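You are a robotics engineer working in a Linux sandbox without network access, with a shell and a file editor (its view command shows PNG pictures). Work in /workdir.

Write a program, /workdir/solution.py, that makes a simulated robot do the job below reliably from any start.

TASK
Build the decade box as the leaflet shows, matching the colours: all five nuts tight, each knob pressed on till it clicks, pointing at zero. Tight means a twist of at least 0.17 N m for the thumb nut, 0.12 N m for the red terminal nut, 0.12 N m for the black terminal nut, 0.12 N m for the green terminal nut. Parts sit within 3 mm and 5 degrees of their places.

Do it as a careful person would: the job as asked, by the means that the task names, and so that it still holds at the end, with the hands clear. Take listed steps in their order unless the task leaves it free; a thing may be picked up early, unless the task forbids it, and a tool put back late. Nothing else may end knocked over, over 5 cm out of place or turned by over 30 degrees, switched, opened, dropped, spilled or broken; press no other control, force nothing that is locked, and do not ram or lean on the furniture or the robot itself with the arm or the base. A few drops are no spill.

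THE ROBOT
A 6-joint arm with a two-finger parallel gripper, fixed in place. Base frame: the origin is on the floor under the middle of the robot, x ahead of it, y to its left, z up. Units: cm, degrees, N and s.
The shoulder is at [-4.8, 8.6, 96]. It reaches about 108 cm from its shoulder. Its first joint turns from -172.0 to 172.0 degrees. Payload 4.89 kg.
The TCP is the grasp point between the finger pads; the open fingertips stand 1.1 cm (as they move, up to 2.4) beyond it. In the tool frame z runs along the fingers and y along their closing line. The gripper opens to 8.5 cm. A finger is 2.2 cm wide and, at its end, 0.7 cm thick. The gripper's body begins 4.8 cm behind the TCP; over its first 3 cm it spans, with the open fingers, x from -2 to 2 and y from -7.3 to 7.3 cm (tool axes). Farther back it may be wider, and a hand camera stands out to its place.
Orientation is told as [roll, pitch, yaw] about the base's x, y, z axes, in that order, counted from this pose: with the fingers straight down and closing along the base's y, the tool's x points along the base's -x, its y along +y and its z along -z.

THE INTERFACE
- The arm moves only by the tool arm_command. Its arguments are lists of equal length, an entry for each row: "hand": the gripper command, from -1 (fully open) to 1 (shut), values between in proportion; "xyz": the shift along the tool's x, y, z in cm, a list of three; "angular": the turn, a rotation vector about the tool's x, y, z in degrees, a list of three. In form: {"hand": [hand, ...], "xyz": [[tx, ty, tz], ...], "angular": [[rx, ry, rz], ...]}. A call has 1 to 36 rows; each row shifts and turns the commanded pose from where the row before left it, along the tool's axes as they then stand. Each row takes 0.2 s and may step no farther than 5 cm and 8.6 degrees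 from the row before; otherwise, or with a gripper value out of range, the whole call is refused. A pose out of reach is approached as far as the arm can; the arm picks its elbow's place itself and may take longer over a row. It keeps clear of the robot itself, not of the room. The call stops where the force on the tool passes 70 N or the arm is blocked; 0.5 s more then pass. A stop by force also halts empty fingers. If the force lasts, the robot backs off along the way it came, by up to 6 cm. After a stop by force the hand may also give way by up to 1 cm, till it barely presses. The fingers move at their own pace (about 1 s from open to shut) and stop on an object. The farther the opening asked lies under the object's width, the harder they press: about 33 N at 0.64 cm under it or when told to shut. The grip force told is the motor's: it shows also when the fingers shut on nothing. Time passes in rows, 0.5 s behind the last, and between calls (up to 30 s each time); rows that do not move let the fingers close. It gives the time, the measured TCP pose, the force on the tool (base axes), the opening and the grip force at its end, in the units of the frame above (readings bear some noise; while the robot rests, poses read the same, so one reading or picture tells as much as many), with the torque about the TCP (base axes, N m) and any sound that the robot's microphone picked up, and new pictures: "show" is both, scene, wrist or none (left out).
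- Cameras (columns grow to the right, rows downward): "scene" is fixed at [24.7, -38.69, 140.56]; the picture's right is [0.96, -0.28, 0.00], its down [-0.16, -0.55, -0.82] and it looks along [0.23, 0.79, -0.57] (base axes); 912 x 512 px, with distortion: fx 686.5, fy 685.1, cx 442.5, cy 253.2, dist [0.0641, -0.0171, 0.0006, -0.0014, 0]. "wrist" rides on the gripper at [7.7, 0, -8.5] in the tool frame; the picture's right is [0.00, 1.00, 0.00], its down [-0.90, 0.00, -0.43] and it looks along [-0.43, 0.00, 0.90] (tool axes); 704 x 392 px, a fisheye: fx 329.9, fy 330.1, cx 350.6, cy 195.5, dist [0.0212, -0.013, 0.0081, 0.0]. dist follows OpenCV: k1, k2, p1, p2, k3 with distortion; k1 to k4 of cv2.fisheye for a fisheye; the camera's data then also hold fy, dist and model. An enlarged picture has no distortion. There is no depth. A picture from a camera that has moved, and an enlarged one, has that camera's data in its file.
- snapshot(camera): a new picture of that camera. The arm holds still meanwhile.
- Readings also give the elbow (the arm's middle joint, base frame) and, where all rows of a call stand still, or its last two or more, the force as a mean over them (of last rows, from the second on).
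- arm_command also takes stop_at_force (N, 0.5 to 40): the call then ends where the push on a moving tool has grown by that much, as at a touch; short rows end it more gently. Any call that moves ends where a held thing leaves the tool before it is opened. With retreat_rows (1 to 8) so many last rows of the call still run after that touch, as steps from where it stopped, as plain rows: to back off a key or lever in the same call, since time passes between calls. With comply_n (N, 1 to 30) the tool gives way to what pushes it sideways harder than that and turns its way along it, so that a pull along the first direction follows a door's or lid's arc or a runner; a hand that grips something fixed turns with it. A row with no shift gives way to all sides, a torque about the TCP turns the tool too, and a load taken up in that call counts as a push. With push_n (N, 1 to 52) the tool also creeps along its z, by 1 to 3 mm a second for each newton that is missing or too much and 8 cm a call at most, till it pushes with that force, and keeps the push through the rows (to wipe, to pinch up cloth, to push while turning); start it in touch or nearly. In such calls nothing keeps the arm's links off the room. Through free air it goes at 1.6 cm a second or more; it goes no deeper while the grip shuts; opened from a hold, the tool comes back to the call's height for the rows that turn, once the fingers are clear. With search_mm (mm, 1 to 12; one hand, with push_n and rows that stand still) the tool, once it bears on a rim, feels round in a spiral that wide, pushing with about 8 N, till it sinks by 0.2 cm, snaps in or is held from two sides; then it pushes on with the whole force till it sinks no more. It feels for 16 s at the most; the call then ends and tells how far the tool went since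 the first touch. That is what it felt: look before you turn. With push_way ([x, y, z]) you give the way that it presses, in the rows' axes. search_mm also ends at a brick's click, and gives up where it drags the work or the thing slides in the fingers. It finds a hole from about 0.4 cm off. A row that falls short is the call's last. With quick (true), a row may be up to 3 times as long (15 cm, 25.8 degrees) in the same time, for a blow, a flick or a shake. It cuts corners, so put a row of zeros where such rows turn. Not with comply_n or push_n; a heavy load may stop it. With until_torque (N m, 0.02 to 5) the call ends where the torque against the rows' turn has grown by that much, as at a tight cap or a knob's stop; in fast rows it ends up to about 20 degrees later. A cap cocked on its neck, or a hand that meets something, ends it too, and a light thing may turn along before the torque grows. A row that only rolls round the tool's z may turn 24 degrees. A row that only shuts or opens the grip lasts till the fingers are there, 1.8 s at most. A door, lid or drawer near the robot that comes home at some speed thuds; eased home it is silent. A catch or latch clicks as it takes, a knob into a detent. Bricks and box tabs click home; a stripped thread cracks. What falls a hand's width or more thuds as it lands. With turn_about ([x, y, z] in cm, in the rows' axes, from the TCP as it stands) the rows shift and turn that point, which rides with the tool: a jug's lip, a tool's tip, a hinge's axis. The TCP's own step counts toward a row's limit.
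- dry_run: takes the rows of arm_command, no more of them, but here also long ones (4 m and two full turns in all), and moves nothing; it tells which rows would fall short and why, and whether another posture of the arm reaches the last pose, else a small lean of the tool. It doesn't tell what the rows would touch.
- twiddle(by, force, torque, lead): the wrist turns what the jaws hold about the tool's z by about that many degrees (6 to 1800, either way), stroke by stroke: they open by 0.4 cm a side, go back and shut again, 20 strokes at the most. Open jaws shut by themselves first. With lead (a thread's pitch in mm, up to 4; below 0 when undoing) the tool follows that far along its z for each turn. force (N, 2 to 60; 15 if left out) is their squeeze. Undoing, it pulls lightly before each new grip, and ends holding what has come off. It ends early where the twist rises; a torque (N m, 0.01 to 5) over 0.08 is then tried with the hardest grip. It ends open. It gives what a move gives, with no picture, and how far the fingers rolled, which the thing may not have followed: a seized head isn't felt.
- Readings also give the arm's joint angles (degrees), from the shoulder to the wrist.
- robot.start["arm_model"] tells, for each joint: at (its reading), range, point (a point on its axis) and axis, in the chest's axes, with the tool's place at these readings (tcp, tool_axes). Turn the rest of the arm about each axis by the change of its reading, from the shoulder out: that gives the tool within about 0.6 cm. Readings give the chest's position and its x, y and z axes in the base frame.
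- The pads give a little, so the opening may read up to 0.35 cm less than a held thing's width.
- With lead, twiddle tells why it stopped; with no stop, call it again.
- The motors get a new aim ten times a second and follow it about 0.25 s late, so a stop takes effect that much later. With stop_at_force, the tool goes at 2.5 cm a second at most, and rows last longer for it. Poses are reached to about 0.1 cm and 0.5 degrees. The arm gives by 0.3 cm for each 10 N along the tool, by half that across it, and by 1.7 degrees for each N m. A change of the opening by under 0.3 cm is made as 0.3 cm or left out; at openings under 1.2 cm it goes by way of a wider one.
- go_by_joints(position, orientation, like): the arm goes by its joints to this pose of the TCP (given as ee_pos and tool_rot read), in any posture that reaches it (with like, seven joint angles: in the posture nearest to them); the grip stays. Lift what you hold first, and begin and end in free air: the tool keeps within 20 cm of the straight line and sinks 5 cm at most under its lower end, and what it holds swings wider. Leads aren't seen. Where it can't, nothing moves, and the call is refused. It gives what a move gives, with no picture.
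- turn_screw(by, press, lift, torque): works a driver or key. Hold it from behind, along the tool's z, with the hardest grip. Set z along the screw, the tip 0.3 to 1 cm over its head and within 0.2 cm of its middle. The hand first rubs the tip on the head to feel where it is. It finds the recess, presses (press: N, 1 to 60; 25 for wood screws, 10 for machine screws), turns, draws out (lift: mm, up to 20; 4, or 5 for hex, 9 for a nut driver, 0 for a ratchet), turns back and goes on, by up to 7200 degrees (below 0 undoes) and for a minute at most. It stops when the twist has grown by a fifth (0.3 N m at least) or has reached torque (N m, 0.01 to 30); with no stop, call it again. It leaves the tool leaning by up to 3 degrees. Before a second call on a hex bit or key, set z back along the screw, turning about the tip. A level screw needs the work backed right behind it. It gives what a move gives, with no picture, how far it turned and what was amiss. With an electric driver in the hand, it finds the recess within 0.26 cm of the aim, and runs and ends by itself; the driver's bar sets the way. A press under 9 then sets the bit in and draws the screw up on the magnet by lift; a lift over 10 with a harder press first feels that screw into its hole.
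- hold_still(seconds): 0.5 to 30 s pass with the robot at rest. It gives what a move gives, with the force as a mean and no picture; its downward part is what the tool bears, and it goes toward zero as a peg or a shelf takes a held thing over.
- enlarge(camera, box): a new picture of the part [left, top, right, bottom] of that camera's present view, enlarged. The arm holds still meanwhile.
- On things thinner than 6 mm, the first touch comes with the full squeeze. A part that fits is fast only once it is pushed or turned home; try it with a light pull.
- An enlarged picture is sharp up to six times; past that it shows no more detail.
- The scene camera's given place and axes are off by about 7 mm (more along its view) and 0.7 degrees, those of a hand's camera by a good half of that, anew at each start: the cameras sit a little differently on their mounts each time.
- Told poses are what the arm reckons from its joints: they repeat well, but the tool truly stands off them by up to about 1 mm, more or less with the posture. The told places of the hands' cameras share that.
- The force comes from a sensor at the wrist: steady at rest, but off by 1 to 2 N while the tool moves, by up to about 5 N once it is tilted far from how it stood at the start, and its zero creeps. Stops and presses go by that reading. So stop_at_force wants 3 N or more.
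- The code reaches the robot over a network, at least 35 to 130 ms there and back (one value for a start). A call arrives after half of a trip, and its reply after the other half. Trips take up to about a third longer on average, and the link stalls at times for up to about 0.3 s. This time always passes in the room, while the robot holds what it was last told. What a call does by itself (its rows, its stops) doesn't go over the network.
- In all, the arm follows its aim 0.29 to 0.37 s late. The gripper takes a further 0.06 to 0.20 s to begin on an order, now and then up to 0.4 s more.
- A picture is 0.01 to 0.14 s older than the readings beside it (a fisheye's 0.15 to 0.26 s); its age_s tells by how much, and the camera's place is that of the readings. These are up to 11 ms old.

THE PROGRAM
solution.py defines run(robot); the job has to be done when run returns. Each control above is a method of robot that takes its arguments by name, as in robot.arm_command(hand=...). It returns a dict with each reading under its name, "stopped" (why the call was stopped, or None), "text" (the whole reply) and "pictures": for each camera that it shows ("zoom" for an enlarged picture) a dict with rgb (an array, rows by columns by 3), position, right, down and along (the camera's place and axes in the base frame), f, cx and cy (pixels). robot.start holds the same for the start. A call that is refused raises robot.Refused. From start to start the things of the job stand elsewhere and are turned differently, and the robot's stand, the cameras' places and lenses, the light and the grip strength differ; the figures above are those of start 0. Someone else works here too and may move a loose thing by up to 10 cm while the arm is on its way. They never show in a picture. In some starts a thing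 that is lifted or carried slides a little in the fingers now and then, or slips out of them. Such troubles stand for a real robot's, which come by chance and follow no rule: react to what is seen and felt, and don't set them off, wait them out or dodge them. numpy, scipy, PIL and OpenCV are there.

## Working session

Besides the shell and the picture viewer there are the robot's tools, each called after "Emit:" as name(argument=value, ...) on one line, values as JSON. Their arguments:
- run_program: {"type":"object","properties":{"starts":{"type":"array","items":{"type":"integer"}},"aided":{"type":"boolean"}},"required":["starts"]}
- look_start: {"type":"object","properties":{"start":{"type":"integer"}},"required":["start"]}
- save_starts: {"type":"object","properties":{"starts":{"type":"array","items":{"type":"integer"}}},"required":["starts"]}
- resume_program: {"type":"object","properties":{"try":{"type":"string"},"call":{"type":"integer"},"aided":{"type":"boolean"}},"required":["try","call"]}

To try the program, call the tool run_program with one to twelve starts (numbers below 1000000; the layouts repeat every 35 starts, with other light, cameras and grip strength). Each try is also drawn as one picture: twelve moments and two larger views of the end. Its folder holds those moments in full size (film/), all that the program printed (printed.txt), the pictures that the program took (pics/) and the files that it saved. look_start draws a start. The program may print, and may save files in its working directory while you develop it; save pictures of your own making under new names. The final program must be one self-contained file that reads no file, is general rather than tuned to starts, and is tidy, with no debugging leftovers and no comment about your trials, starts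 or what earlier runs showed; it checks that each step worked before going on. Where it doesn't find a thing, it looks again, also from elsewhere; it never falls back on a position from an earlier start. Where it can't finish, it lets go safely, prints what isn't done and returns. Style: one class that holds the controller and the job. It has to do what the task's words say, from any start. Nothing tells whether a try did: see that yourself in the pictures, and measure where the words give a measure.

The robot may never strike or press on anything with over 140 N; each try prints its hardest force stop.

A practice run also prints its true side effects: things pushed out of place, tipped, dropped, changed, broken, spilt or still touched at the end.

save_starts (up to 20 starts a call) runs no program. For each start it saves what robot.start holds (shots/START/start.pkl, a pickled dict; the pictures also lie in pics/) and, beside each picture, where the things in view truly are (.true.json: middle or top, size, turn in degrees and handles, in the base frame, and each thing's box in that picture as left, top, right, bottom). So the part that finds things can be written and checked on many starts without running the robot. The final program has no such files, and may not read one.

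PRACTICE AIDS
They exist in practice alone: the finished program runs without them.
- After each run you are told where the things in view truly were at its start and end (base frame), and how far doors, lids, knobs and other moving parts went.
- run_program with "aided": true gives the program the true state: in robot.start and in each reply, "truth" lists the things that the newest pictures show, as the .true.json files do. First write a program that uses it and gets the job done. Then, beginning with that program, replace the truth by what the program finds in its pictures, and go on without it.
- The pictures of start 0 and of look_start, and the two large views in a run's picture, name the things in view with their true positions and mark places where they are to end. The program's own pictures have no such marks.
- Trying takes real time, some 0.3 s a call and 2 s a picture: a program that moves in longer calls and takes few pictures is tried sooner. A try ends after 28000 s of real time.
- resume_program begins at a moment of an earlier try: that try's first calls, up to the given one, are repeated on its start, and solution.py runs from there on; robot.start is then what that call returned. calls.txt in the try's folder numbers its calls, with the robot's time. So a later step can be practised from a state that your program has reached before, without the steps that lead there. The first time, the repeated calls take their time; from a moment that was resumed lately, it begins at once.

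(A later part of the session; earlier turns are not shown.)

Emit:
run_program(starts=[8,11,17,117,77,84,121,10,18,43,39,72], aided=true)

```text
start 8: the program ran to its end; ended at 1609 s after 637 calls; force stops 0; side effects: none; picture: runs/025_start8/film.png
truly, at the start (base frame, cm): steel case middle [56.4, 42.8, 77.3], turned -89.0 degrees; red switch deck middle [59.7, 59.8, 76.7], turned -1.0 degrees; yellow switch deck middle [44.2, 58.1, 76.7], turned 161.0 degrees; green switch deck middle [66.4, 52.4, 76.7], turned 33.0 degrees; blue switch deck middle [38.8, 27.9, 76.7], turned 125.0 degrees; dial panel middle [42.1, 42.8, 76.8], turned -89.0 degrees; red terminal collar middle [64.2, 26.7, 74.6], turned 52.0 degrees; black terminal collar middle [57.6, 25.1, 74.6], turned -43.0 degrees; green terminal collar middle [32.2, 28.0, 74.6], turned -117.0 degrees; thumb nut middle [50.6, 22.1, 74.8], turned 80.0 degrees; thumb nut middle [68.4, 18.1, 74.8], turned -141.0 degrees; red terminal nut middle [45.0, 16.3, 75.0], turned -28.0 degrees; black terminal nut middle [61.2, 18.8, 75.0], turned 170.0 degrees; green terminal nut middle [41.9, 20.2, 75.0], turned -101.0 degrees; red pointer knob middle [51.5, 67.0, 74.9], turned -148.0 degrees; yellow pointer knob middle [71.4, 60.8, 74.9], turned 178.0 degrees
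truly, at the end (base frame, cm): steel case middle [56.3, 42.8, 77.3], turned -89.0 degrees; dial panel middle [56.4, 42.7, 79.8], turned -89.0 degrees; red terminal collar middle [53.0, 46.9, 79.2], turned 85.0 degrees; black terminal collar middle [53.1, 42.7, 79.2], turned -12.0 degrees; green terminal collar middle [53.2, 38.5, 79.2], turned -116.0 degrees; thumb nut middle [52.5, 51.8, 79.4], turned 29.0 degrees; thumb nut middle [52.9, 33.6, 79.4], turned -134.0 degrees; red terminal nut middle [53.0, 46.9, 80.9], turned 3.0 degrees; black terminal nut middle [53.1, 42.7, 80.9], turned 166.0 degrees; green terminal nut middle [53.2, 38.5, 80.9], turned -125.0 degrees; red pointer knob middle [58.4, 49.7, 79.7], turned -89.0 degrees; yellow pointer knob middle [58.5, 45.2, 79.7], turned -90.0 degrees; green pointer knob middle [58.6, 40.5, 79.7], turned -88.0 degrees; blue pointer knob middle [58.7, 35.9, 79.7], turned -89.0 degrees; panel rest middle [42.1, 42.8, 74.7], turned -89.0 degrees; decade box leaflet middle [84.9, 33.7, 87.3], turned -99.0 degrees
Trouble INJECTED drop of red deck row 6 of 17 [59.93  57.419 87.019]
Trouble: the red deck slipped out of the fingers.
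Trouble INJECTED drop of brass thumb nut row 6 of 17 [50.904 24.837 85.371]
Trouble: the brass thumb nut slipped out of the fingers.
Trouble INJECTED blocked brass thumb nut
Trouble INJECTED drop of red terminal nut row 5 of 16 [44.996 16.281 85.402]
Trouble: the red terminal nut slipped out of the fingers.
Trouble INJECTED drop of yellow knob row 6 of 17 [69.876 58.368 85.142]
Trouble: the yellow knob slipped out of the fingers.
Trouble: the blue knob isn't where it was.
The decade box is built.

start 11: the program ran to its end; ended at 1622 s after 612 calls; force stops 0; side effects: none; picture: runs/025_start11/film.png
truly, at the start (base frame, cm): steel case middle [64.1, 44.0, 77.3], turned -89.0 degrees; red switch deck middle [38.8, 47.4, 76.7], turned 98.0 degrees; yellow switch deck middle [61.9, 59.9, 76.7], turned -18.0 degrees; green switch deck middle [45.3, 69.7, 76.7], turned 3.0 degrees; blue switch deck middle [74.3, 58.7, 76.7], turned 104.0 degrees; dial panel middle [50.3, 49.0, 76.8], turned -85.0 degrees; red terminal collar middle [37.4, 18.2, 74.6], turned -99.0 degrees; black terminal collar middle [61.1, 25.2, 74.6], turned -51.0 degrees; green terminal collar middle [74.3, 52.9, 74.6], turned -24.0 degrees; thumb nut middle [75.2, 38.9, 74.8], turned 84.0 degrees; thumb nut middle [71.8, 27.1, 74.8], turned 151.0 degrees; red terminal nut middle [47.1, 33.7, 75.0], turned 111.0 degrees; black terminal nut middle [74.1, 20.8, 75.0], turned 116.0 degrees; green terminal nut middle [49.7, 26.8, 75.0], turned 120.0 degrees; red pointer knob middle [50.9, 67.4, 74.9], turned 61.0 degrees; yellow pointer knob middle [70.6, 66.8, 74.9], turned -158.0 degrees
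truly, at the end (base frame, cm): steel case middle [64.0, 43.9, 77.3], turned -90.0 degrees; dial panel middle [64.0, 43.9, 79.8], turned -90.0 degrees; red terminal collar middle [60.8, 48.2, 79.2], turned -70.0 degrees; black terminal collar middle [60.7, 43.9, 79.2], turned -27.0 degrees; green terminal collar middle [60.9, 39.7, 79.2], turned -25.0 degrees; thumb nut middle [60.3, 53.0, 79.4], turned 67.0 degrees; thumb nut middle [60.4, 34.8, 79.4], turned 140.0 degrees; red terminal nut middle [60.8, 48.1, 80.9], turned 92.0 degrees; black terminal nut middle [60.8, 43.9, 80.9], turned 98.0 degrees; green terminal nut middle [60.8, 39.7, 80.9], turned 100.0 degrees; red pointer knob middle [66.2, 50.9, 79.7], turned -91.0 degrees; yellow pointer knob middle [66.2, 46.3, 79.7], turned -91.0 degrees; green pointer knob middle [66.2, 41.7, 79.7], turned -88.0 degrees; blue pointer knob middle [66.3, 37.1, 79.7], turned -90.0 degrees; decade box leaflet middle [89.5, 43.1, 87.3], turned -86.0 degrees; panel rest middle [50.3, 49.0, 74.7], turned -85.0 degrees
Trouble INJECTED drop of yellow deck row 6 of 17 [62.971 57.733 87.034]
Trouble: the yellow deck slipped out of the fingers.
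Trouble: the green deck isn't where it was.
Trouble: the white panel wouldn't go onto its place.
Trouble INJECTED drop of brass thumb nut row 5 of 16 [71.764 27.147 85.301]
Trouble: the brass thumb nut slipped out of the fingers.
Trouble INJECTED drop of black collar row 6 of 17 [61.326 28.198 84.871]
Trouble: the black collar slipped out of the fingers.
Trouble INJECTED drop of red knob row 6 of 17 [52.662 65.299 85.101]
Trouble: the red knob slipped out of the fingers.
The decade box is built.

start 17: the program ran to its end; ended at 2244 s after 791 calls; force stops 0; side effects: none; picture: runs/025_start17/film.png
truly, at the start (base frame, cm): steel case middle [68.9, 40.7, 77.3], turned -91.0 degrees; red switch deck middle [75.6, 58.9, 76.7], turned -100.0 degrees; yellow switch deck middle [43.6, 52.2, 76.7], turned -76.0 degrees; green switch deck middle [67.1, 70.9, 76.7], turned 167.0 degrees; blue switch deck middle [42.5, 36.2, 76.7], turned 82.0 degrees; dial panel middle [54.4, 45.9, 76.8], turned -98.0 degrees; red terminal collar middle [68.2, 55.5, 74.6], turned -156.0 degrees; black terminal collar middle [44.4, 24.1, 74.6], turned 83.0 degrees; green terminal collar middle [77.9, 30.5, 74.6], turned 64.0 degrees; thumb nut middle [68.6, 23.4, 74.8], turned -62.0 degrees; thumb nut middle [79.2, 17.2, 74.8], turned -89.0 degrees; red terminal nut middle [63.0, 24.2, 75.0], turned 82.0 degrees; black terminal nut middle [61.6, 17.9, 75.0], turned 58.0 degrees; green terminal nut middle [69.1, 7.0, 75.0], turned -72.0 degrees; red pointer knob middle [58.6, 65.2, 74.9], turned -58.0 degrees; yellow pointer knob middle [79.7, 65.7, 74.9], turned 133.0 degrees
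truly, at the end (base frame, cm): steel case middle [68.8, 40.7, 77.3], turned -91.0 degrees; dial panel middle [68.9, 40.8, 79.8], turned -92.0 degrees; red terminal collar middle [65.8, 45.0, 79.2], turned -157.0 degrees; black terminal collar middle [65.6, 40.9, 79.2], turned 81.0 degrees; green terminal collar middle [65.5, 36.6, 79.2], turned 63.0 degrees; thumb nut middle [65.0, 31.7, 79.4], turned -38.0 degrees; thumb nut middle [65.5, 49.9, 79.4], turned -82.0 degrees; red terminal nut middle [65.7, 45.0, 80.9], turned -88.0 degrees; black terminal nut middle [65.6, 40.8, 80.9], turned 70.0 degrees; green terminal nut middle [65.5, 36.6, 80.9], turned -58.0 degrees; red pointer knob middle [71.3, 47.6, 79.7], turned -91.0 degrees; yellow pointer knob middle [71.1, 43.0, 79.7], turned -91.0 degrees; green pointer knob middle [71.0, 38.4, 79.7], turned -91.0 degrees; blue pointer knob middle [70.9, 33.8, 79.7], turned -92.0 degrees; panel rest middle [54.4, 45.9, 74.7], turned -98.0 degrees; decade box leaflet middle [94.2, 45.3, 87.3], turned -87.0 degrees
Trouble INJECTED drop of blue deck row 8 of 19 [50.418 35.222 86.985]
Trouble: the blue deck slipped out of the fingers.
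Trouble INJECTED blocked blue deck
Trouble: the blue deck is out of reach.
Trouble INJECTED drop of brass thumb nut row 6 of 17 [67.981 25.84  85.34 ]
Trouble: the brass thumb nut slipped out of the fingers.
Trouble INJECTED drop of red terminal nut row 6 of 17 [63.676 27.142 85.401]
Trouble: the red terminal nut slipped out of the fingers.
Trouble INJECTED drop of yellow knob row 5 of 16 [79.371 65.212 85.352]
Trouble: the yellow knob slipped out of the fingers.
Trouble: the arm stopped stopped in row 14: the arm was blocked (forearm on something outside); the commanded pose is now the measured one.
Trouble: the arm stopped stopped in row 14: the arm was blocked (forearm on something outside); the commanded pose is now the measured one.
Trouble: the arm stopped stopped in row 14: the arm was blocked (forearm on something outside); the commanded pose is now the measured one.
Trouble: the arm stopped stopped in row 8: the arm was blocked (forearm on something outside); the commanded pose is now the measured one.
Trouble: the arm stopped stopped in row 4: the arm was blocked (forearm on something outside); the commanded pose is now the measured one.
Trouble: the arm stopped stopped in row 8: the arm was blocked (forearm on something outside); the commanded pose is now the measured one.
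Trouble: the arm stopped stopped in row 14: the arm was blocked (forearm on something outside); the commanded pose is now the measured one.
Trouble: the arm stopped stopped in row 14: the arm was blocked (forearm on something outside); the commanded pose is now the measured one.
Trouble: the arm stopped stopped in row 14: the arm was blocked (forearm on something outside); the commanded pose is now the measured one.
The decade box is built.

start 117: the program ran to its end; ended at 1719 s after 680 calls; force stops 0; side effects: none; picture: runs/025_start117/film.png
truly, at the start (base frame, cm): steel case middle [64.1, 47.3, 77.3], turned -91.0 degrees; red switch deck middle [59.4, 67.9, 76.7], turned 146.0 degrees; yellow switch deck middle [38.4, 70.8, 76.7], turned -138.0 degrees; green switch deck middle [73.7, 51.5, 76.7], turned 161.0 degrees; blue switch deck middle [72.5, 65.4, 76.7], turned -135.0 degrees; dial panel middle [43.5, 48.5, 76.8], turned -85.0 degrees; red terminal collar middle [56.4, 11.8, 74.6], turned -84.0 degrees; black terminal collar middle [65.9, 30.2, 74.6], turned -177.0 degrees; green terminal collar middle [57.0, 18.9, 74.6], turned 35.0 degrees; thumb nut middle [74.4, 38.0, 74.8], turned 146.0 degrees; thumb nut middle [82.3, 21.2, 74.8], turned 163.0 degrees; red terminal nut middle [41.8, 28.8, 75.0], turned 51.0 degrees; black terminal nut middle [72.8, 30.9, 75.0], turned -79.0 degrees; green terminal nut middle [49.7, 31.5, 75.0], turned 131.0 degrees; red pointer knob middle [47.6, 71.6, 74.9], turned 152.0 degrees; yellow pointer knob middle [66.9, 70.8, 74.9], turned -69.0 degrees
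truly, at the end (base frame, cm): steel case middle [63.9, 47.4, 77.3], turned -92.0 degrees; dial panel middle [63.9, 47.4, 79.8], turned -92.0 degrees; red terminal collar middle [60.8, 51.7, 79.2], turned -45.0 degrees; black terminal collar middle [60.8, 47.5, 79.2], turned -179.0 degrees; green terminal collar middle [60.6, 43.3, 79.2], turned 49.0 degrees; thumb nut middle [60.6, 56.6, 79.4], turned 142.0 degrees; thumb nut middle [60.1, 38.4, 79.4], turned 166.0 degrees; red terminal nut middle [60.8, 51.7, 80.9], turned 31.0 degrees; black terminal nut middle [60.7, 47.5, 80.9], turned -76.0 degrees; green terminal nut middle [60.6, 43.3, 80.9], turned 109.0 degrees; red pointer knob middle [66.4, 54.3, 79.7], turned -93.0 degrees; yellow pointer knob middle [66.2, 49.7, 79.7], turned -93.0 degrees; green pointer knob middle [66.1, 45.1, 79.7], turned -92.0 degrees; blue pointer knob middle [65.9, 40.5, 79.7], turned -93.0 degrees; decade box leaflet middle [90.6, 50.4, 87.3], turned -83.0 degrees; panel rest middle [43.5, 48.5, 74.7], turned -85.0 degrees
Trouble INJECTED drop of red deck row 5 of 16 [59.197 67.604 86.944]
Trouble: the red deck slipped out of the fingers.
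Trouble INJECTED drop of white panel row 13 of 24 [65.25  57.354 85.07 ]
Trouble: the white panel slipped out of the fingers.
Trouble: the white panel wouldn't go onto its place.
Trouble INJECTED drop of red collar row 5 of 16 [56.339 11.781 84.902]
Trouble: the red collar slipped out of the fingers.
Trouble: the green collar slipped out of the fingers.
Trouble INJECTED drop of black terminal nut row 5 of 16 [72.738 30.899 85.282]
Trouble: the black terminal nut slipped out of the fingers.
Trouble INJECTED drop of green knob row 6 of 17 [47.412 63.707 87.351]
Trouble: the green knob slipped out of the fingers.
The decade box is built.

start 77: the program ran to its end; ended at 231 s after 83 calls; force stops 0; side effects: none; picture: runs/025_start77/film.png
truly, at the start (base frame, cm): steel case middle [72.6, -25.8, 77.3], turned -133.0 degrees; red switch deck middle [83.0, -12.2, 76.7], turned -109.0 degrees; yellow switch deck middle [75.9, -0.9, 76.7], turned -148.0 degrees; green switch deck middle [81.8, 1.8, 76.7], turned -148.0 degrees; blue switch deck middle [91.3, -20.1, 76.7], turned -136.0 degrees; dial panel middle [63.4, -9.6, 76.8], turned -130.0 degrees; red terminal collar middle [56.2, -31.2, 74.6], turned -121.0 degrees; black terminal collar middle [48.9, -32.9, 74.6], turned -122.0 degrees; green terminal collar middle [45.1, -41.4, 74.6], turned -178.0 degrees; thumb nut middle [75.5, -36.8, 74.8], turned -106.0 degrees; thumb nut middle [67.3, -41.0, 74.8], turned 28.0 degrees; red terminal nut middle [53.7, -28.1, 75.0], turned -160.0 degrees; black terminal nut middle [58.4, -35.1, 75.0], turned -154.0 degrees; green terminal nut middle [56.2, -24.6, 75.0], turned -65.0 degrees; red pointer knob middle [74.1, 11.1, 74.9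], turned 40.0 degrees; yellow pointer knob middle [94.3, -9.1, 74.9], turned -7.0 degrees
truly, at the end (base frame, cm): steel case middle [72.6, -25.8, 77.3], turned -133.0 degrees; red switch deck middle [78.7, -22.1, 77.4], turned -133.0 degrees; yellow switch deck middle [75.5, -25.5, 77.4], turned -133.0 degrees; green switch deck middle [84.3, -1.9, 75.8], turned -153.0 degrees; blue switch deck middle [91.3, -20.1, 76.7], turned -136.0 degrees; dial panel middle [63.4, -9.6, 76.8], turned -130.0 degrees; red terminal collar middle [56.2, -31.2, 74.6], turned -121.0 degrees; black terminal collar middle [48.9, -32.9, 74.6], turned -122.0 degrees; green terminal collar middle [45.1, -41.4, 74.6], turned -178.0 degrees; thumb nut middle [67.3, -41.0, 74.8], turned 28.0 degrees; red terminal nut middle [53.7, -28.1, 75.0], turned -160.0 degrees; black terminal nut middle [58.4, -35.1, 75.0], turned -154.0 degrees; green terminal nut middle [56.2, -24.6, 75.0], turned -65.0 degrees; red pointer knob middle [74.1, 11.1, 74.9], turned 40.0 degrees; yellow pointer knob middle [94.3, -9.1, 74.9], turned -7.0 degrees; green pointer knob middle [67.1, 7.0, 74.9], turned -42.0 degrees
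Trouble INJECTED drop of green deck row 5 of 16 [81.913  1.597 86.977]
Trouble: the green deck slipped out of the fingers.
Trouble: there is no place for the green deck.
Trouble: there is no place for the green deck.
Trouble: there is no place for the green deck.
Trouble: there is no place for the green deck.
Trouble: there is no place for the green deck.
Trouble: there is no place for the green deck.
Trouble: there is no place for the green deck.
Trouble: there is no place for the green deck.
Trouble: there is no place for the green deck.
Trouble: there is no place for the green deck.
Trouble: there is no place for the green deck.
Trouble: there is no place for the green deck.
Trouble: there is no place for the green deck.
Trouble: there is no place for the green deck.
Trouble: there is no place for the green deck.
Trouble: there is no place for the green deck.
Not done: green deck, blue deck, white panel, brass thumb nut, brass thumb nut, red collar, black collar, green collar, red terminal nut, black terminal nut, green terminal nut, red knob, yellow knob, green knob, blue knob.

start 84: the program ran to its end; ended at 1723 s after 444 calls; force stops 0; side effects: none; picture: runs/025_start84/film.png
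truly, at the start (base frame, cm): steel case middle [63.9, 37.7, 77.3], turned -94.0 degrees; red switch deck middle [38.8, 57.1, 76.7], turned -176.0 degrees; yellow switch deck middle [72.6, 62.5, 76.7], turned -93.0 degrees; green switch deck middle [72.1, 52.6, 76.7], turned -106.0 degrees; blue switch deck middle [39.6, 45.8, 76.7], turned -97.0 degrees; dial panel middle [49.8, 39.6, 76.8], turned -87.0 degrees; red terminal collar middle [60.4, 9.5, 74.6], turned 85.0 degrees; black terminal collar middle [71.0, 11.8, 74.6], turned 102.0 degrees; green terminal collar middle [40.3, 34.9, 74.6], turned -146.0 degrees; thumb nut middle [74.0, 38.7, 74.8], turned -75.0 degrees; thumb nut middle [74.2, 29.3, 74.8], turned 70.0 degrees; red terminal nut middle [50.9, 15.9, 75.0], turned 153.0 degrees; black terminal nut middle [54.7, 23.1, 75.0], turned -139.0 degrees; green terminal nut middle [64.3, 14.8, 75.0], turned 84.0 degrees; red pointer knob middle [44.4, 59.2, 74.9], turned 158.0 degrees; yellow pointer knob middle [53.9, 60.2, 74.9], turned -71.0 degrees
truly, at the end (base frame, cm): steel case middle [63.9, 37.7, 77.3], turned -94.0 degrees; red switch deck middle [66.3, 44.5, 77.4], turned -94.0 degrees; yellow switch deck middle [62.5, 39.9, 75.7], turned -80.0 degrees; green switch deck middle [72.1, 52.6, 76.7], turned -106.0 degrees; blue switch deck middle [39.6, 45.8, 76.7], turned -97.0 degrees; dial panel middle [49.8, 39.6, 76.8], turned -87.0 degrees; red terminal collar middle [60.4, 9.5, 74.6], turned 85.0 degrees; black terminal collar middle [71.0, 11.8, 74.6], turned 102.0 degrees; green terminal collar middle [40.3, 34.9, 74.6], turned -146.0 degrees; thumb nut middle [74.0, 38.7, 74.8], turned -75.0 degrees; thumb nut middle [74.2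, 29.3, 74.8], turned 70.0 degrees; red terminal nut middle [50.9, 15.9, 75.0], turned 153.0 degrees; black terminal nut middle [54.7, 23.1, 75.0], turned -139.0 degrees; green terminal nut middle [64.3, 14.8, 75.0], turned 84.0 degrees; yellow pointer knob middle [53.9, 60.2, 74.9], turned -71.0 degrees; green pointer knob middle [51.2, 67.2, 74.9], turned -96.0 degrees
Trouble INJECTED drop of yellow deck row 13 of 24 [68.255 39.899 87.02 ]
Trouble: the yellow deck slipped out of the fingers.
Trouble: the hand met something on its way to the yellow deck.
Trouble: the hand met something on its way to the yellow deck.
Trouble: the hand met something on its way to the yellow deck.
Trouble: the hand met something on its way to the yellow deck.
Trouble: the hand met something on its way to the yellow deck.
Trouble: the hand met something on its way to the yellow deck.
Trouble: the hand met something on its way to the yellow deck.
Trouble: the hand met something on its way to the yellow deck.
Trouble: the hand met something on its way to the yellow deck.
Trouble: the hand met something on its way to the yellow deck.
Trouble: the hand met something on its way to the yellow deck.
Trouble: the hand met something on its way to the yellow deck.
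Trouble: the hand met something on its way to the yellow deck.
Trouble: the hand met something on its way to the yellow deck.
Not done: yellow deck, green deck, blue deck, white panel, brass thumb nut, brass thumb nut, red collar, black collar, green collar, red terminal nut, black terminal nut, green terminal nut, red knob, yellow knob, green knob, blue knob.

start 121: the program ran to its end; ended at 1424 s after 584 calls; force stops 0; side effects: none; picture: runs/025_start121/film.png
truly, at the start (base frame, cm): steel case middle [78.9, 42.5, 77.3], turned -91.0 degrees; red switch deck middle [77.0, 73.7, 76.7], turned 109.0 degrees; yellow switch deck middle [62.1, 53.7, 76.7], turned 161.0 degrees; green switch deck middle [68.4, 53.4, 76.7], turned -120.0 degrees; blue switch deck middle [54.6, 53.2, 76.7], turned -179.0 degrees; dial panel middle [63.0, 34.3, 76.8], turned -84.0 degrees; red terminal collar middle [52.1, 45.3, 74.6], turned 115.0 degrees; black terminal collar middle [81.8, 26.7, 74.6], turned -15.0 degrees; green terminal collar middle [86.5, 16.7, 74.6], turned -115.0 degrees; thumb nut middle [88.5, 32.2, 74.8], turned 44.0 degrees; thumb nut middle [84.3, 22.3, 74.8], turned -132.0 degrees; red terminal nut middle [52.3, 25.1, 75.0], turned -90.0 degrees; black terminal nut middle [77.8, 27.2, 75.0], turned 86.0 degrees; green terminal nut middle [79.1, 17.1, 75.0], turned -40.0 degrees; red pointer knob middle [67.6, 60.6, 74.9], turned -83.0 degrees; yellow pointer knob middle [82.6, 63.1, 74.9], turned -92.0 degrees
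truly, at the end (base frame, cm): steel case middle [78.8, 42.6, 77.3], turned -91.0 degrees; dial panel middle [78.9, 42.6, 79.8], turned -91.0 degrees; red terminal collar middle [75.8, 46.8, 79.2], turned 115.0 degrees; black terminal collar middle [75.6, 42.6, 79.2], turned -16.0 degrees; green terminal collar middle [75.6, 38.4, 79.2], turned -86.0 degrees; thumb nut middle [75.4, 51.7, 79.4], turned 52.0 degrees; thumb nut middle [75.1, 33.5, 79.4], turned -117.0 degrees; red terminal nut middle [75.7, 46.8, 80.9], turned -106.0 degrees; black terminal nut middle [75.6, 42.6, 80.9], turned 69.0 degrees; green terminal nut middle [75.6, 38.4, 80.9], turned -29.0 degrees; red pointer knob middle [81.2, 49.4, 79.7], turned -91.0 degrees; yellow pointer knob middle [81.1, 44.9, 79.7], turned -90.0 degrees; green pointer knob middle [81.0, 40.3, 79.7], turned -92.0 degrees; blue pointer knob middle [81.0, 35.7, 79.7], turned -92.0 degrees; panel rest middle [63.0, 34.3, 74.7], turned -84.0 degrees; decade box leaflet middle [105.5, 44.9, 87.3], turned -99.0 degrees
Trouble INJECTED drop of blue deck row 5 of 16 [54.647 52.789 86.971]
Trouble: the blue deck slipped out of the fingers.
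Trouble INJECTED drop of brass thumb nut row 5 of 16 [84.275 22.202 85.34 ]
Trouble: the brass thumb nut slipped out of the fingers.
Trouble INJECTED drop of red terminal nut row 18 of 29 [76.874 45.046 85.4  ]
Trouble: the red terminal nut slipped out of the fingers.
Trouble INJECTED drop of yellow knob row 5 of 16 [81.991 62.706 85.417]
Trouble: the yellow knob slipped out of the fingers.
Trouble INJECTED blocked yellow knob
The decade box is built.

start 10: the program ran to its end; ended at 2047 s after 742 calls; force stops 0; side effects: none; picture: runs/025_start10/film.png
truly, at the start (base frame, cm): steel case middle [79.5, 41.2, 77.3], turned -90.0 degrees; red switch deck middle [89.9, 51.3, 76.7], turned -46.0 degrees; yellow switch deck middle [61.8, 56.4, 76.7], turned -106.0 degrees; green switch deck middle [52.7, 65.0, 76.7], turned 56.0 degrees; blue switch deck middle [84.0, 57.6, 76.7], turned -41.0 degrees; dial panel middle [62.3, 41.5, 76.8], turned -85.0 degrees; red terminal collar middle [54.5, 56.8, 74.6], turned 51.0 degrees; black terminal collar middle [51.0, 48.8, 74.6], turned 161.0 degrees; green terminal collar middle [68.3, 25.7, 74.6], turned -164.0 degrees; thumb nut middle [81.6, 22.9, 74.8], turned -136.0 degrees; thumb nut middle [72.1, 20.1, 74.8], turned -73.0 degrees; red terminal nut middle [77.2, 15.8, 75.0], turned -129.0 degrees; black terminal nut middle [84.1, 13.7, 75.0], turned -118.0 degrees; green terminal nut middle [64.6, 22.2, 75.0], turned 7.0 degrees; red pointer knob middle [71.2, 56.2, 74.9], turned 10.0 degrees; yellow pointer knob middle [91.6, 62.4, 74.9], turned -151.0 degrees
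truly, at the end (base frame, cm): steel case middle [79.4, 41.3, 77.3], turned -90.0 degrees; yellow switch deck middle [81.4, 43.6, 77.4], turned -90.0 degrees; green switch deck middle [81.3, 39.0, 77.4], turned -90.0 degrees; blue switch deck middle [81.2, 34.4, 77.4], turned -89.0 degrees; dial panel middle [79.4, 41.3, 79.8], turned -91.0 degrees; red terminal collar middle [76.3, 45.5, 79.2], turned 51.0 degrees; black terminal collar middle [76.2, 41.3, 79.2], turned 159.0 degrees; green terminal collar middle [76.2, 37.2, 79.2], turned -166.0 degrees; thumb nut middle [75.8, 32.2, 79.4], turned 169.0 degrees; thumb nut middle [75.9, 50.4, 79.4], turned -123.0 degrees; red terminal nut middle [76.3, 45.5, 80.9], turned -114.0 degrees; black terminal nut middle [76.2, 41.3, 80.9], turned -109.0 degrees; green terminal nut middle [76.2, 37.1, 80.9], turned -10.0 degrees; red pointer knob middle [81.7, 48.1, 79.7], turned -90.0 degrees; yellow pointer knob middle [91.6, 62.4, 74.9], turned -151.0 degrees; decade box leaflet middle [105.0, 48.5, 87.3], turned -91.0 degrees
Trouble: the green deck slipped out of the fingers.
Trouble: the hand met something on its way to the yellow knob.
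Trouble: the hand met something on its way to the yellow knob.
Trouble: the arm stopped stopped in row 8: the arm was blocked (forearm on something outside); the commanded pose is now the measured one.
Trouble: the hand met something on its way to the yellow knob.
Trouble: the hand met something on its way to the yellow knob.
Trouble: the arm stopped stopped in row 9: the arm was blocked (forearm on something outside); the commanded pose is now the measured one.
Trouble: the hand met something on its way to the yellow knob.
Trouble: the hand met something on its way to the yellow knob.
Trouble: the arm stopped stopped in row 8: the arm was blocked (forearm on something outside); the commanded pose is now the measured one.
Trouble: the hand met something on its way to the yellow knob.
Trouble: the hand met something on its way to the yellow knob.
Trouble: the arm stopped stopped in row 9: the arm was blocked (forearm on something outside); the commanded pose is now the measured one.
Trouble: the hand met something on its way to the yellow knob.
Trouble: the hand met something on its way to the yellow knob.
Trouble: the arm stopped stopped in row 9: the arm was blocked (forearm on something outside); the commanded pose is now the measured one.
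Not done: yellow knob, green knob, blue knob.

start 18: the program ran to its end; ended at 1148 s after 487 calls; force stops 0; side effects: none; picture: runs/025_start18/film.png
truly, at the start (base frame, cm): steel case middle [62.6, 51.5, 77.3], turned -89.0 degrees; red switch deck middle [52.4, 67.4, 76.7], turned -84.0 degrees; yellow switch deck middle [41.0, 65.5, 76.7], turned -64.0 degrees; green switch deck middle [61.7, 82.4, 76.7], turned -165.0 degrees; blue switch deck middle [73.5, 59.9, 76.7], turned 74.0 degrees; dial panel middle [48.1, 46.9, 76.8], turned -87.0 degrees; red terminal collar middle [85.0, 26.2, 74.6], turned -154.0 degrees; black terminal collar middle [60.8, 33.3, 74.6], turned 142.0 degrees; green terminal collar middle [65.3, 30.6, 74.6], turned -84.0 degrees; thumb nut middle [67.3, 34.9, 74.8], turned -29.0 degrees; thumb nut middle [66.0, 19.4, 74.8], turned 97.0 degrees; red terminal nut middle [48.9, 27.3, 75.0], turned -84.0 degrees; black terminal nut middle [58.5, 26.9, 75.0], turned 178.0 degrees; green terminal nut middle [55.2, 32.1, 75.0], turned -82.0 degrees; red pointer knob middle [57.2, 72.9, 74.9], turned -144.0 degrees; yellow pointer knob middle [68.4, 68.1, 74.9], turned -72.0 degrees
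truly, at the end (base frame, cm): steel case middle [62.5, 51.5, 77.3], turned -89.0 degrees; dial panel middle [62.5, 51.5, 79.8], turned -89.0 degrees; red terminal collar middle [59.2, 55.6, 79.2], turned -123.0 degrees; black terminal collar middle [59.4, 51.4, 79.2], turned 144.0 degrees; green terminal collar middle [59.4, 47.3, 79.2], turned -83.0 degrees; thumb nut middle [58.7, 60.5, 79.4], turned -15.0 degrees; thumb nut middle [59.1, 42.3, 79.4], turned 106.0 degrees; red terminal nut middle [59.2, 55.6, 80.9], turned -74.0 degrees; black terminal nut middle [59.3, 51.4, 80.9], turned 163.0 degrees; green terminal nut middle [59.4, 47.2, 80.9], turned -98.0 degrees; red pointer knob middle [64.6, 58.5, 79.7], turned -88.0 degrees; yellow pointer knob middle [64.7, 53.9, 79.7], turned -88.0 degrees; green pointer knob middle [64.8, 49.3, 79.7], turned -89.0 degrees; blue pointer knob middle [64.9, 44.7, 79.7], turned -89.0 degrees; panel rest middle [48.1, 46.9, 74.7], turned -87.0 degrees; decade box leaflet middle [90.1, 55.4, 87.3], turned -82.0 degrees
Trouble: the green deck isn't where it was.
The decade box is built.

start 43: the program ran to its end; ended at 1336 s after 540 calls; force stops 0; side effects: none; picture: runs/025_start43/film.png
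truly, at the start (base frame, cm): steel case middle [56.4, 42.8, 77.3], turned -89.0 degrees; red switch deck middle [59.7, 59.8, 76.7], turned -1.0 degrees; yellow switch deck middle [44.2, 58.1, 76.7], turned 161.0 degrees; green switch deck middle [66.4, 52.4, 76.7], turned 33.0 degrees; blue switch deck middle [38.8, 27.9, 76.7], turned 125.0 degrees; dial panel middle [42.1, 42.8, 76.8], turned -89.0 degrees; red terminal collar middle [64.2, 26.7, 74.6], turned 52.0 degrees; black terminal collar middle [57.6, 25.1, 74.6], turned -43.0 degrees; green terminal collar middle [32.2, 28.0, 74.6], turned -117.0 degrees; thumb nut middle [50.6, 22.1, 74.8], turned 80.0 degrees; thumb nut middle [68.4, 18.1, 74.8], turned -141.0 degrees; red terminal nut middle [45.0, 16.3, 75.0], turned -28.0 degrees; black terminal nut middle [61.2, 18.8, 75.0], turned 170.0 degrees; green terminal nut middle [41.9, 20.2, 75.0], turned -101.0 degrees; red pointer knob middle [51.5, 67.0, 74.9], turned -148.0 degrees; yellow pointer knob middle [71.4, 60.8, 74.9], turned 178.0 degrees
truly, at the end (base frame, cm): steel case middle [56.3, 42.8, 77.3], turned -89.0 degrees; dial panel middle [56.4, 42.8, 79.8], turned -89.0 degrees; red terminal collar middle [53.1, 46.9, 79.2], turned 84.0 degrees; black terminal collar middle [53.2, 42.7, 79.2], turned -12.0 degrees; green terminal collar middle [53.3, 38.5, 79.2], turned -115.0 degrees; thumb nut middle [52.5, 51.8, 79.4], turned 89.0 degrees; thumb nut middle [52.9, 33.6, 79.4], turned -136.0 degrees; red terminal nut middle [53.0, 46.9, 80.9], turned -35.0 degrees; black terminal nut middle [53.1, 42.7, 80.9], turned 153.0 degrees; green terminal nut middle [53.2, 38.5, 80.9], turned -121.0 degrees; red pointer knob middle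 [58.4, 49.8, 79.7], turned -88.0 degrees; yellow pointer knob middle [58.5, 45.2, 79.7], turned -89.0 degrees; green pointer knob middle [58.6, 40.6, 79.7], turned -88.0 degrees; blue pointer knob middle [58.7, 36.0, 79.7], turned -89.0 degrees; panel rest middle [42.1, 42.8, 74.7], turned -89.0 degrees; decade box leaflet middle [84.9, 33.7, 87.3], turned -99.0 degrees
Trouble: the blue deck isn't where it was.
Trouble: the blue deck slipped out of the fingers.
Trouble: the blue deck slipped out of the fingers.
Trouble: the black terminal nut slipped out of the fingers.
The decade box is built.

start 39: the program ran to its end; ended at 1787 s after 715 calls; force stops 0; side effects: none; picture: runs/025_start39/film.png
truly, at the start (base frame, cm): steel case middle [68.5, 54.2, 77.3], turned -89.0 degrees; red switch deck middle [80.1, 67.4, 76.7], turned -168.0 degrees; yellow switch deck middle [54.6, 68.5, 76.7], turned -128.0 degrees; green switch deck middle [80.7, 75.5, 76.7], turned 18.0 degrees; blue switch deck middle [53.0, 75.3, 76.7], turned -57.0 degrees; dial panel middle [53.3, 50.5, 76.8], turned -92.0 degrees; red terminal collar middle [60.4, 29.5, 74.6], turned 79.0 degrees; black terminal collar middle [75.7, 26.1, 74.6], turned -30.0 degrees; green terminal collar middle [79.7, 21.8, 74.6], turned -64.0 degrees; thumb nut middle [81.7, 41.3, 74.8], turned -123.0 degrees; thumb nut middle [69.5, 34.0, 74.8], turned 36.0 degrees; red terminal nut middle [50.2, 31.8, 75.0], turned -161.0 degrees; black terminal nut middle [64.2, 38.6, 75.0], turned 55.0 degrees; green terminal nut middle [54.7, 31.3, 75.0], turned 163.0 degrees; red pointer knob middle [61.0, 74.4, 74.9], turned 81.0 degrees; yellow pointer knob middle [71.9, 71.1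, 74.9], turned -134.0 degrees
truly, at the end (base frame, cm): steel case middle [68.4, 54.2, 77.3], turned -89.0 degrees; dial panel middle [68.4, 54.2, 79.8], turned -89.0 degrees; red terminal collar middle [65.1, 58.4, 79.2], turned 106.0 degrees; black terminal collar middle [65.2, 54.1, 79.2], turned 0.0 degrees; green terminal collar middle [65.3, 49.9, 79.2], turned -33.0 degrees; thumb nut middle [64.7, 63.3, 79.4], turned -112.0 degrees; thumb nut middle [64.9, 45.1, 79.4], turned 23.0 degrees; red terminal nut middle [65.1, 58.4, 80.9], turned -176.0 degrees; black terminal nut middle [65.2, 54.2, 80.9], turned 39.0 degrees; green terminal nut middle [65.2, 50.0, 80.9], turned 142.0 degrees; red pointer knob middle [70.5, 61.2, 79.7], turned -89.0 degrees; yellow pointer knob middle [70.6, 56.6, 79.7], turned -88.0 degrees; green pointer knob middle [70.6, 52.0, 79.7], turned -89.0 degrees; blue pointer knob middle [70.7, 47.4, 79.7], turned -89.0 degrees; panel rest middle [53.3, 50.5, 74.7], turned -92.0 degrees; decade box leaflet middle [96.5, 49.9, 87.3], turned -94.0 degrees
Trouble: the green deck slipped out of the fingers.
Trouble: the hand met something on its way to the green deck.
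Trouble: the brass thumb nut slipped out of the fingers.
Trouble: the hand met something on its way to the blue knob.
Trouble: the hand met something on its way to the blue knob.
Trouble: the blue knob isn't where it was.
Trouble: the blue knob is out of reach.
Trouble: the blue knob is out of reach.
The decade box is built.

start 72: the program ran to its end; ended at 1309 s after 534 calls; force stops 0; side effects: none; picture: runs/025_start72/film.png
truly, at the start (base frame, cm): steel case middle [69.3, 37.5, 77.3], turned 102.0 degrees; red switch deck middle [46.4, 59.8, 76.7], turned 100.0 degrees; yellow switch deck middle [45.9, 51.7, 76.7], turned -12.0 degrees; green switch deck middle [59.3, 20.7, 76.7], turned -74.0 degrees; blue switch deck middle [57.2, 51.5, 76.7], turned -105.0 degrees; dial panel middle [53.7, 36.3, 76.8], turned -90.0 degrees; red terminal collar middle [78.2, 14.4, 74.6], turned -112.0 degrees; black terminal collar middle [43.7, 29.4, 74.6], turned 143.0 degrees; green terminal collar middle [77.2, 54.0, 74.6], turned 51.0 degrees; thumb nut middle [80.6, 30.4, 74.8], turned -92.0 degrees; thumb nut middle [74.1, 9.7, 74.8], turned -160.0 degrees; red terminal nut middle [50.0, 11.9, 75.0], turned -103.0 degrees; black terminal nut middle [66.0, 16.6, 75.0], turned 106.0 degrees; green terminal nut middle [57.8, 15.7, 75.0], turned 156.0 degrees; red pointer knob middle [64.0, 55.1, 74.9], turned 22.0 degrees; yellow pointer knob middle [83.4, 52.0, 74.9], turned 104.0 degrees
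truly, at the end (base frame, cm): steel case middle [69.3, 37.5, 77.3], turned 102.0 degrees; dial panel middle [69.4, 37.5, 79.8], turned 103.0 degrees; red terminal collar middle [73.3, 34.0, 79.2], turned -99.0 degrees; black terminal collar middle [72.5, 38.2, 79.2], turned 155.0 degrees; green terminal collar middle [71.5, 42.3, 79.2], turned 33.0 degrees; thumb nut middle [70.9, 47.1, 79.4], turned -103.0 degrees; thumb nut middle [74.8, 29.4, 79.4], turned -141.0 degrees; red terminal nut middle [73.3, 34.1, 80.9], turned -109.0 degrees; black terminal nut middle [72.4, 38.2, 80.9], turned 97.0 degrees; green terminal nut middle [71.5, 42.3, 80.9], turned 147.0 degrees; red pointer knob middle [68.7, 30.3, 79.7], turned 103.0 degrees; yellow pointer knob middle [67.7, 34.7, 79.7], turned 102.0 degrees; green pointer knob middle [66.7, 39.2, 79.7], turned 103.0 degrees; blue pointer knob middle [65.7, 43.7, 79.7], turned 102.0 degrees; panel rest middle [53.7, 36.3, 74.7], turned -90.0 degrees; yellow banana plug middle [60.8, 66.1, 74.7], turned -90.0 degrees
Trouble: the blue deck slipped out of the fingers.
Trouble: the brass thumb nut slipped out of the fingers.
The decade box is built.
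```

```bash
cd /workdir; ls; ls runs 2>/dev/null | tail -30; wc -l src/*.py
```

```text
dev
pics
runs
shots
solution.py
src
start0
view
020_start16
020_start17
020_start2
020_start4
020_start8
020_start9
024_start106
024_start113
024_start117
024_start121
024_start123
024_start39
024_start41
024_start43
024_start72
024_start77
024_start83
024_start84
025_start10
025_start11
025_start117
025_start121
025_start17
025_start18
025_start39
025_start43
025_start72
025_start77
025_start8
025_start84
   84 src/a_geometry.py
  264 src/b_models.py
  193 src/c_pictures.py
  208 src/d_finding.py
  777 src/e_builder.py
 1526 total
```

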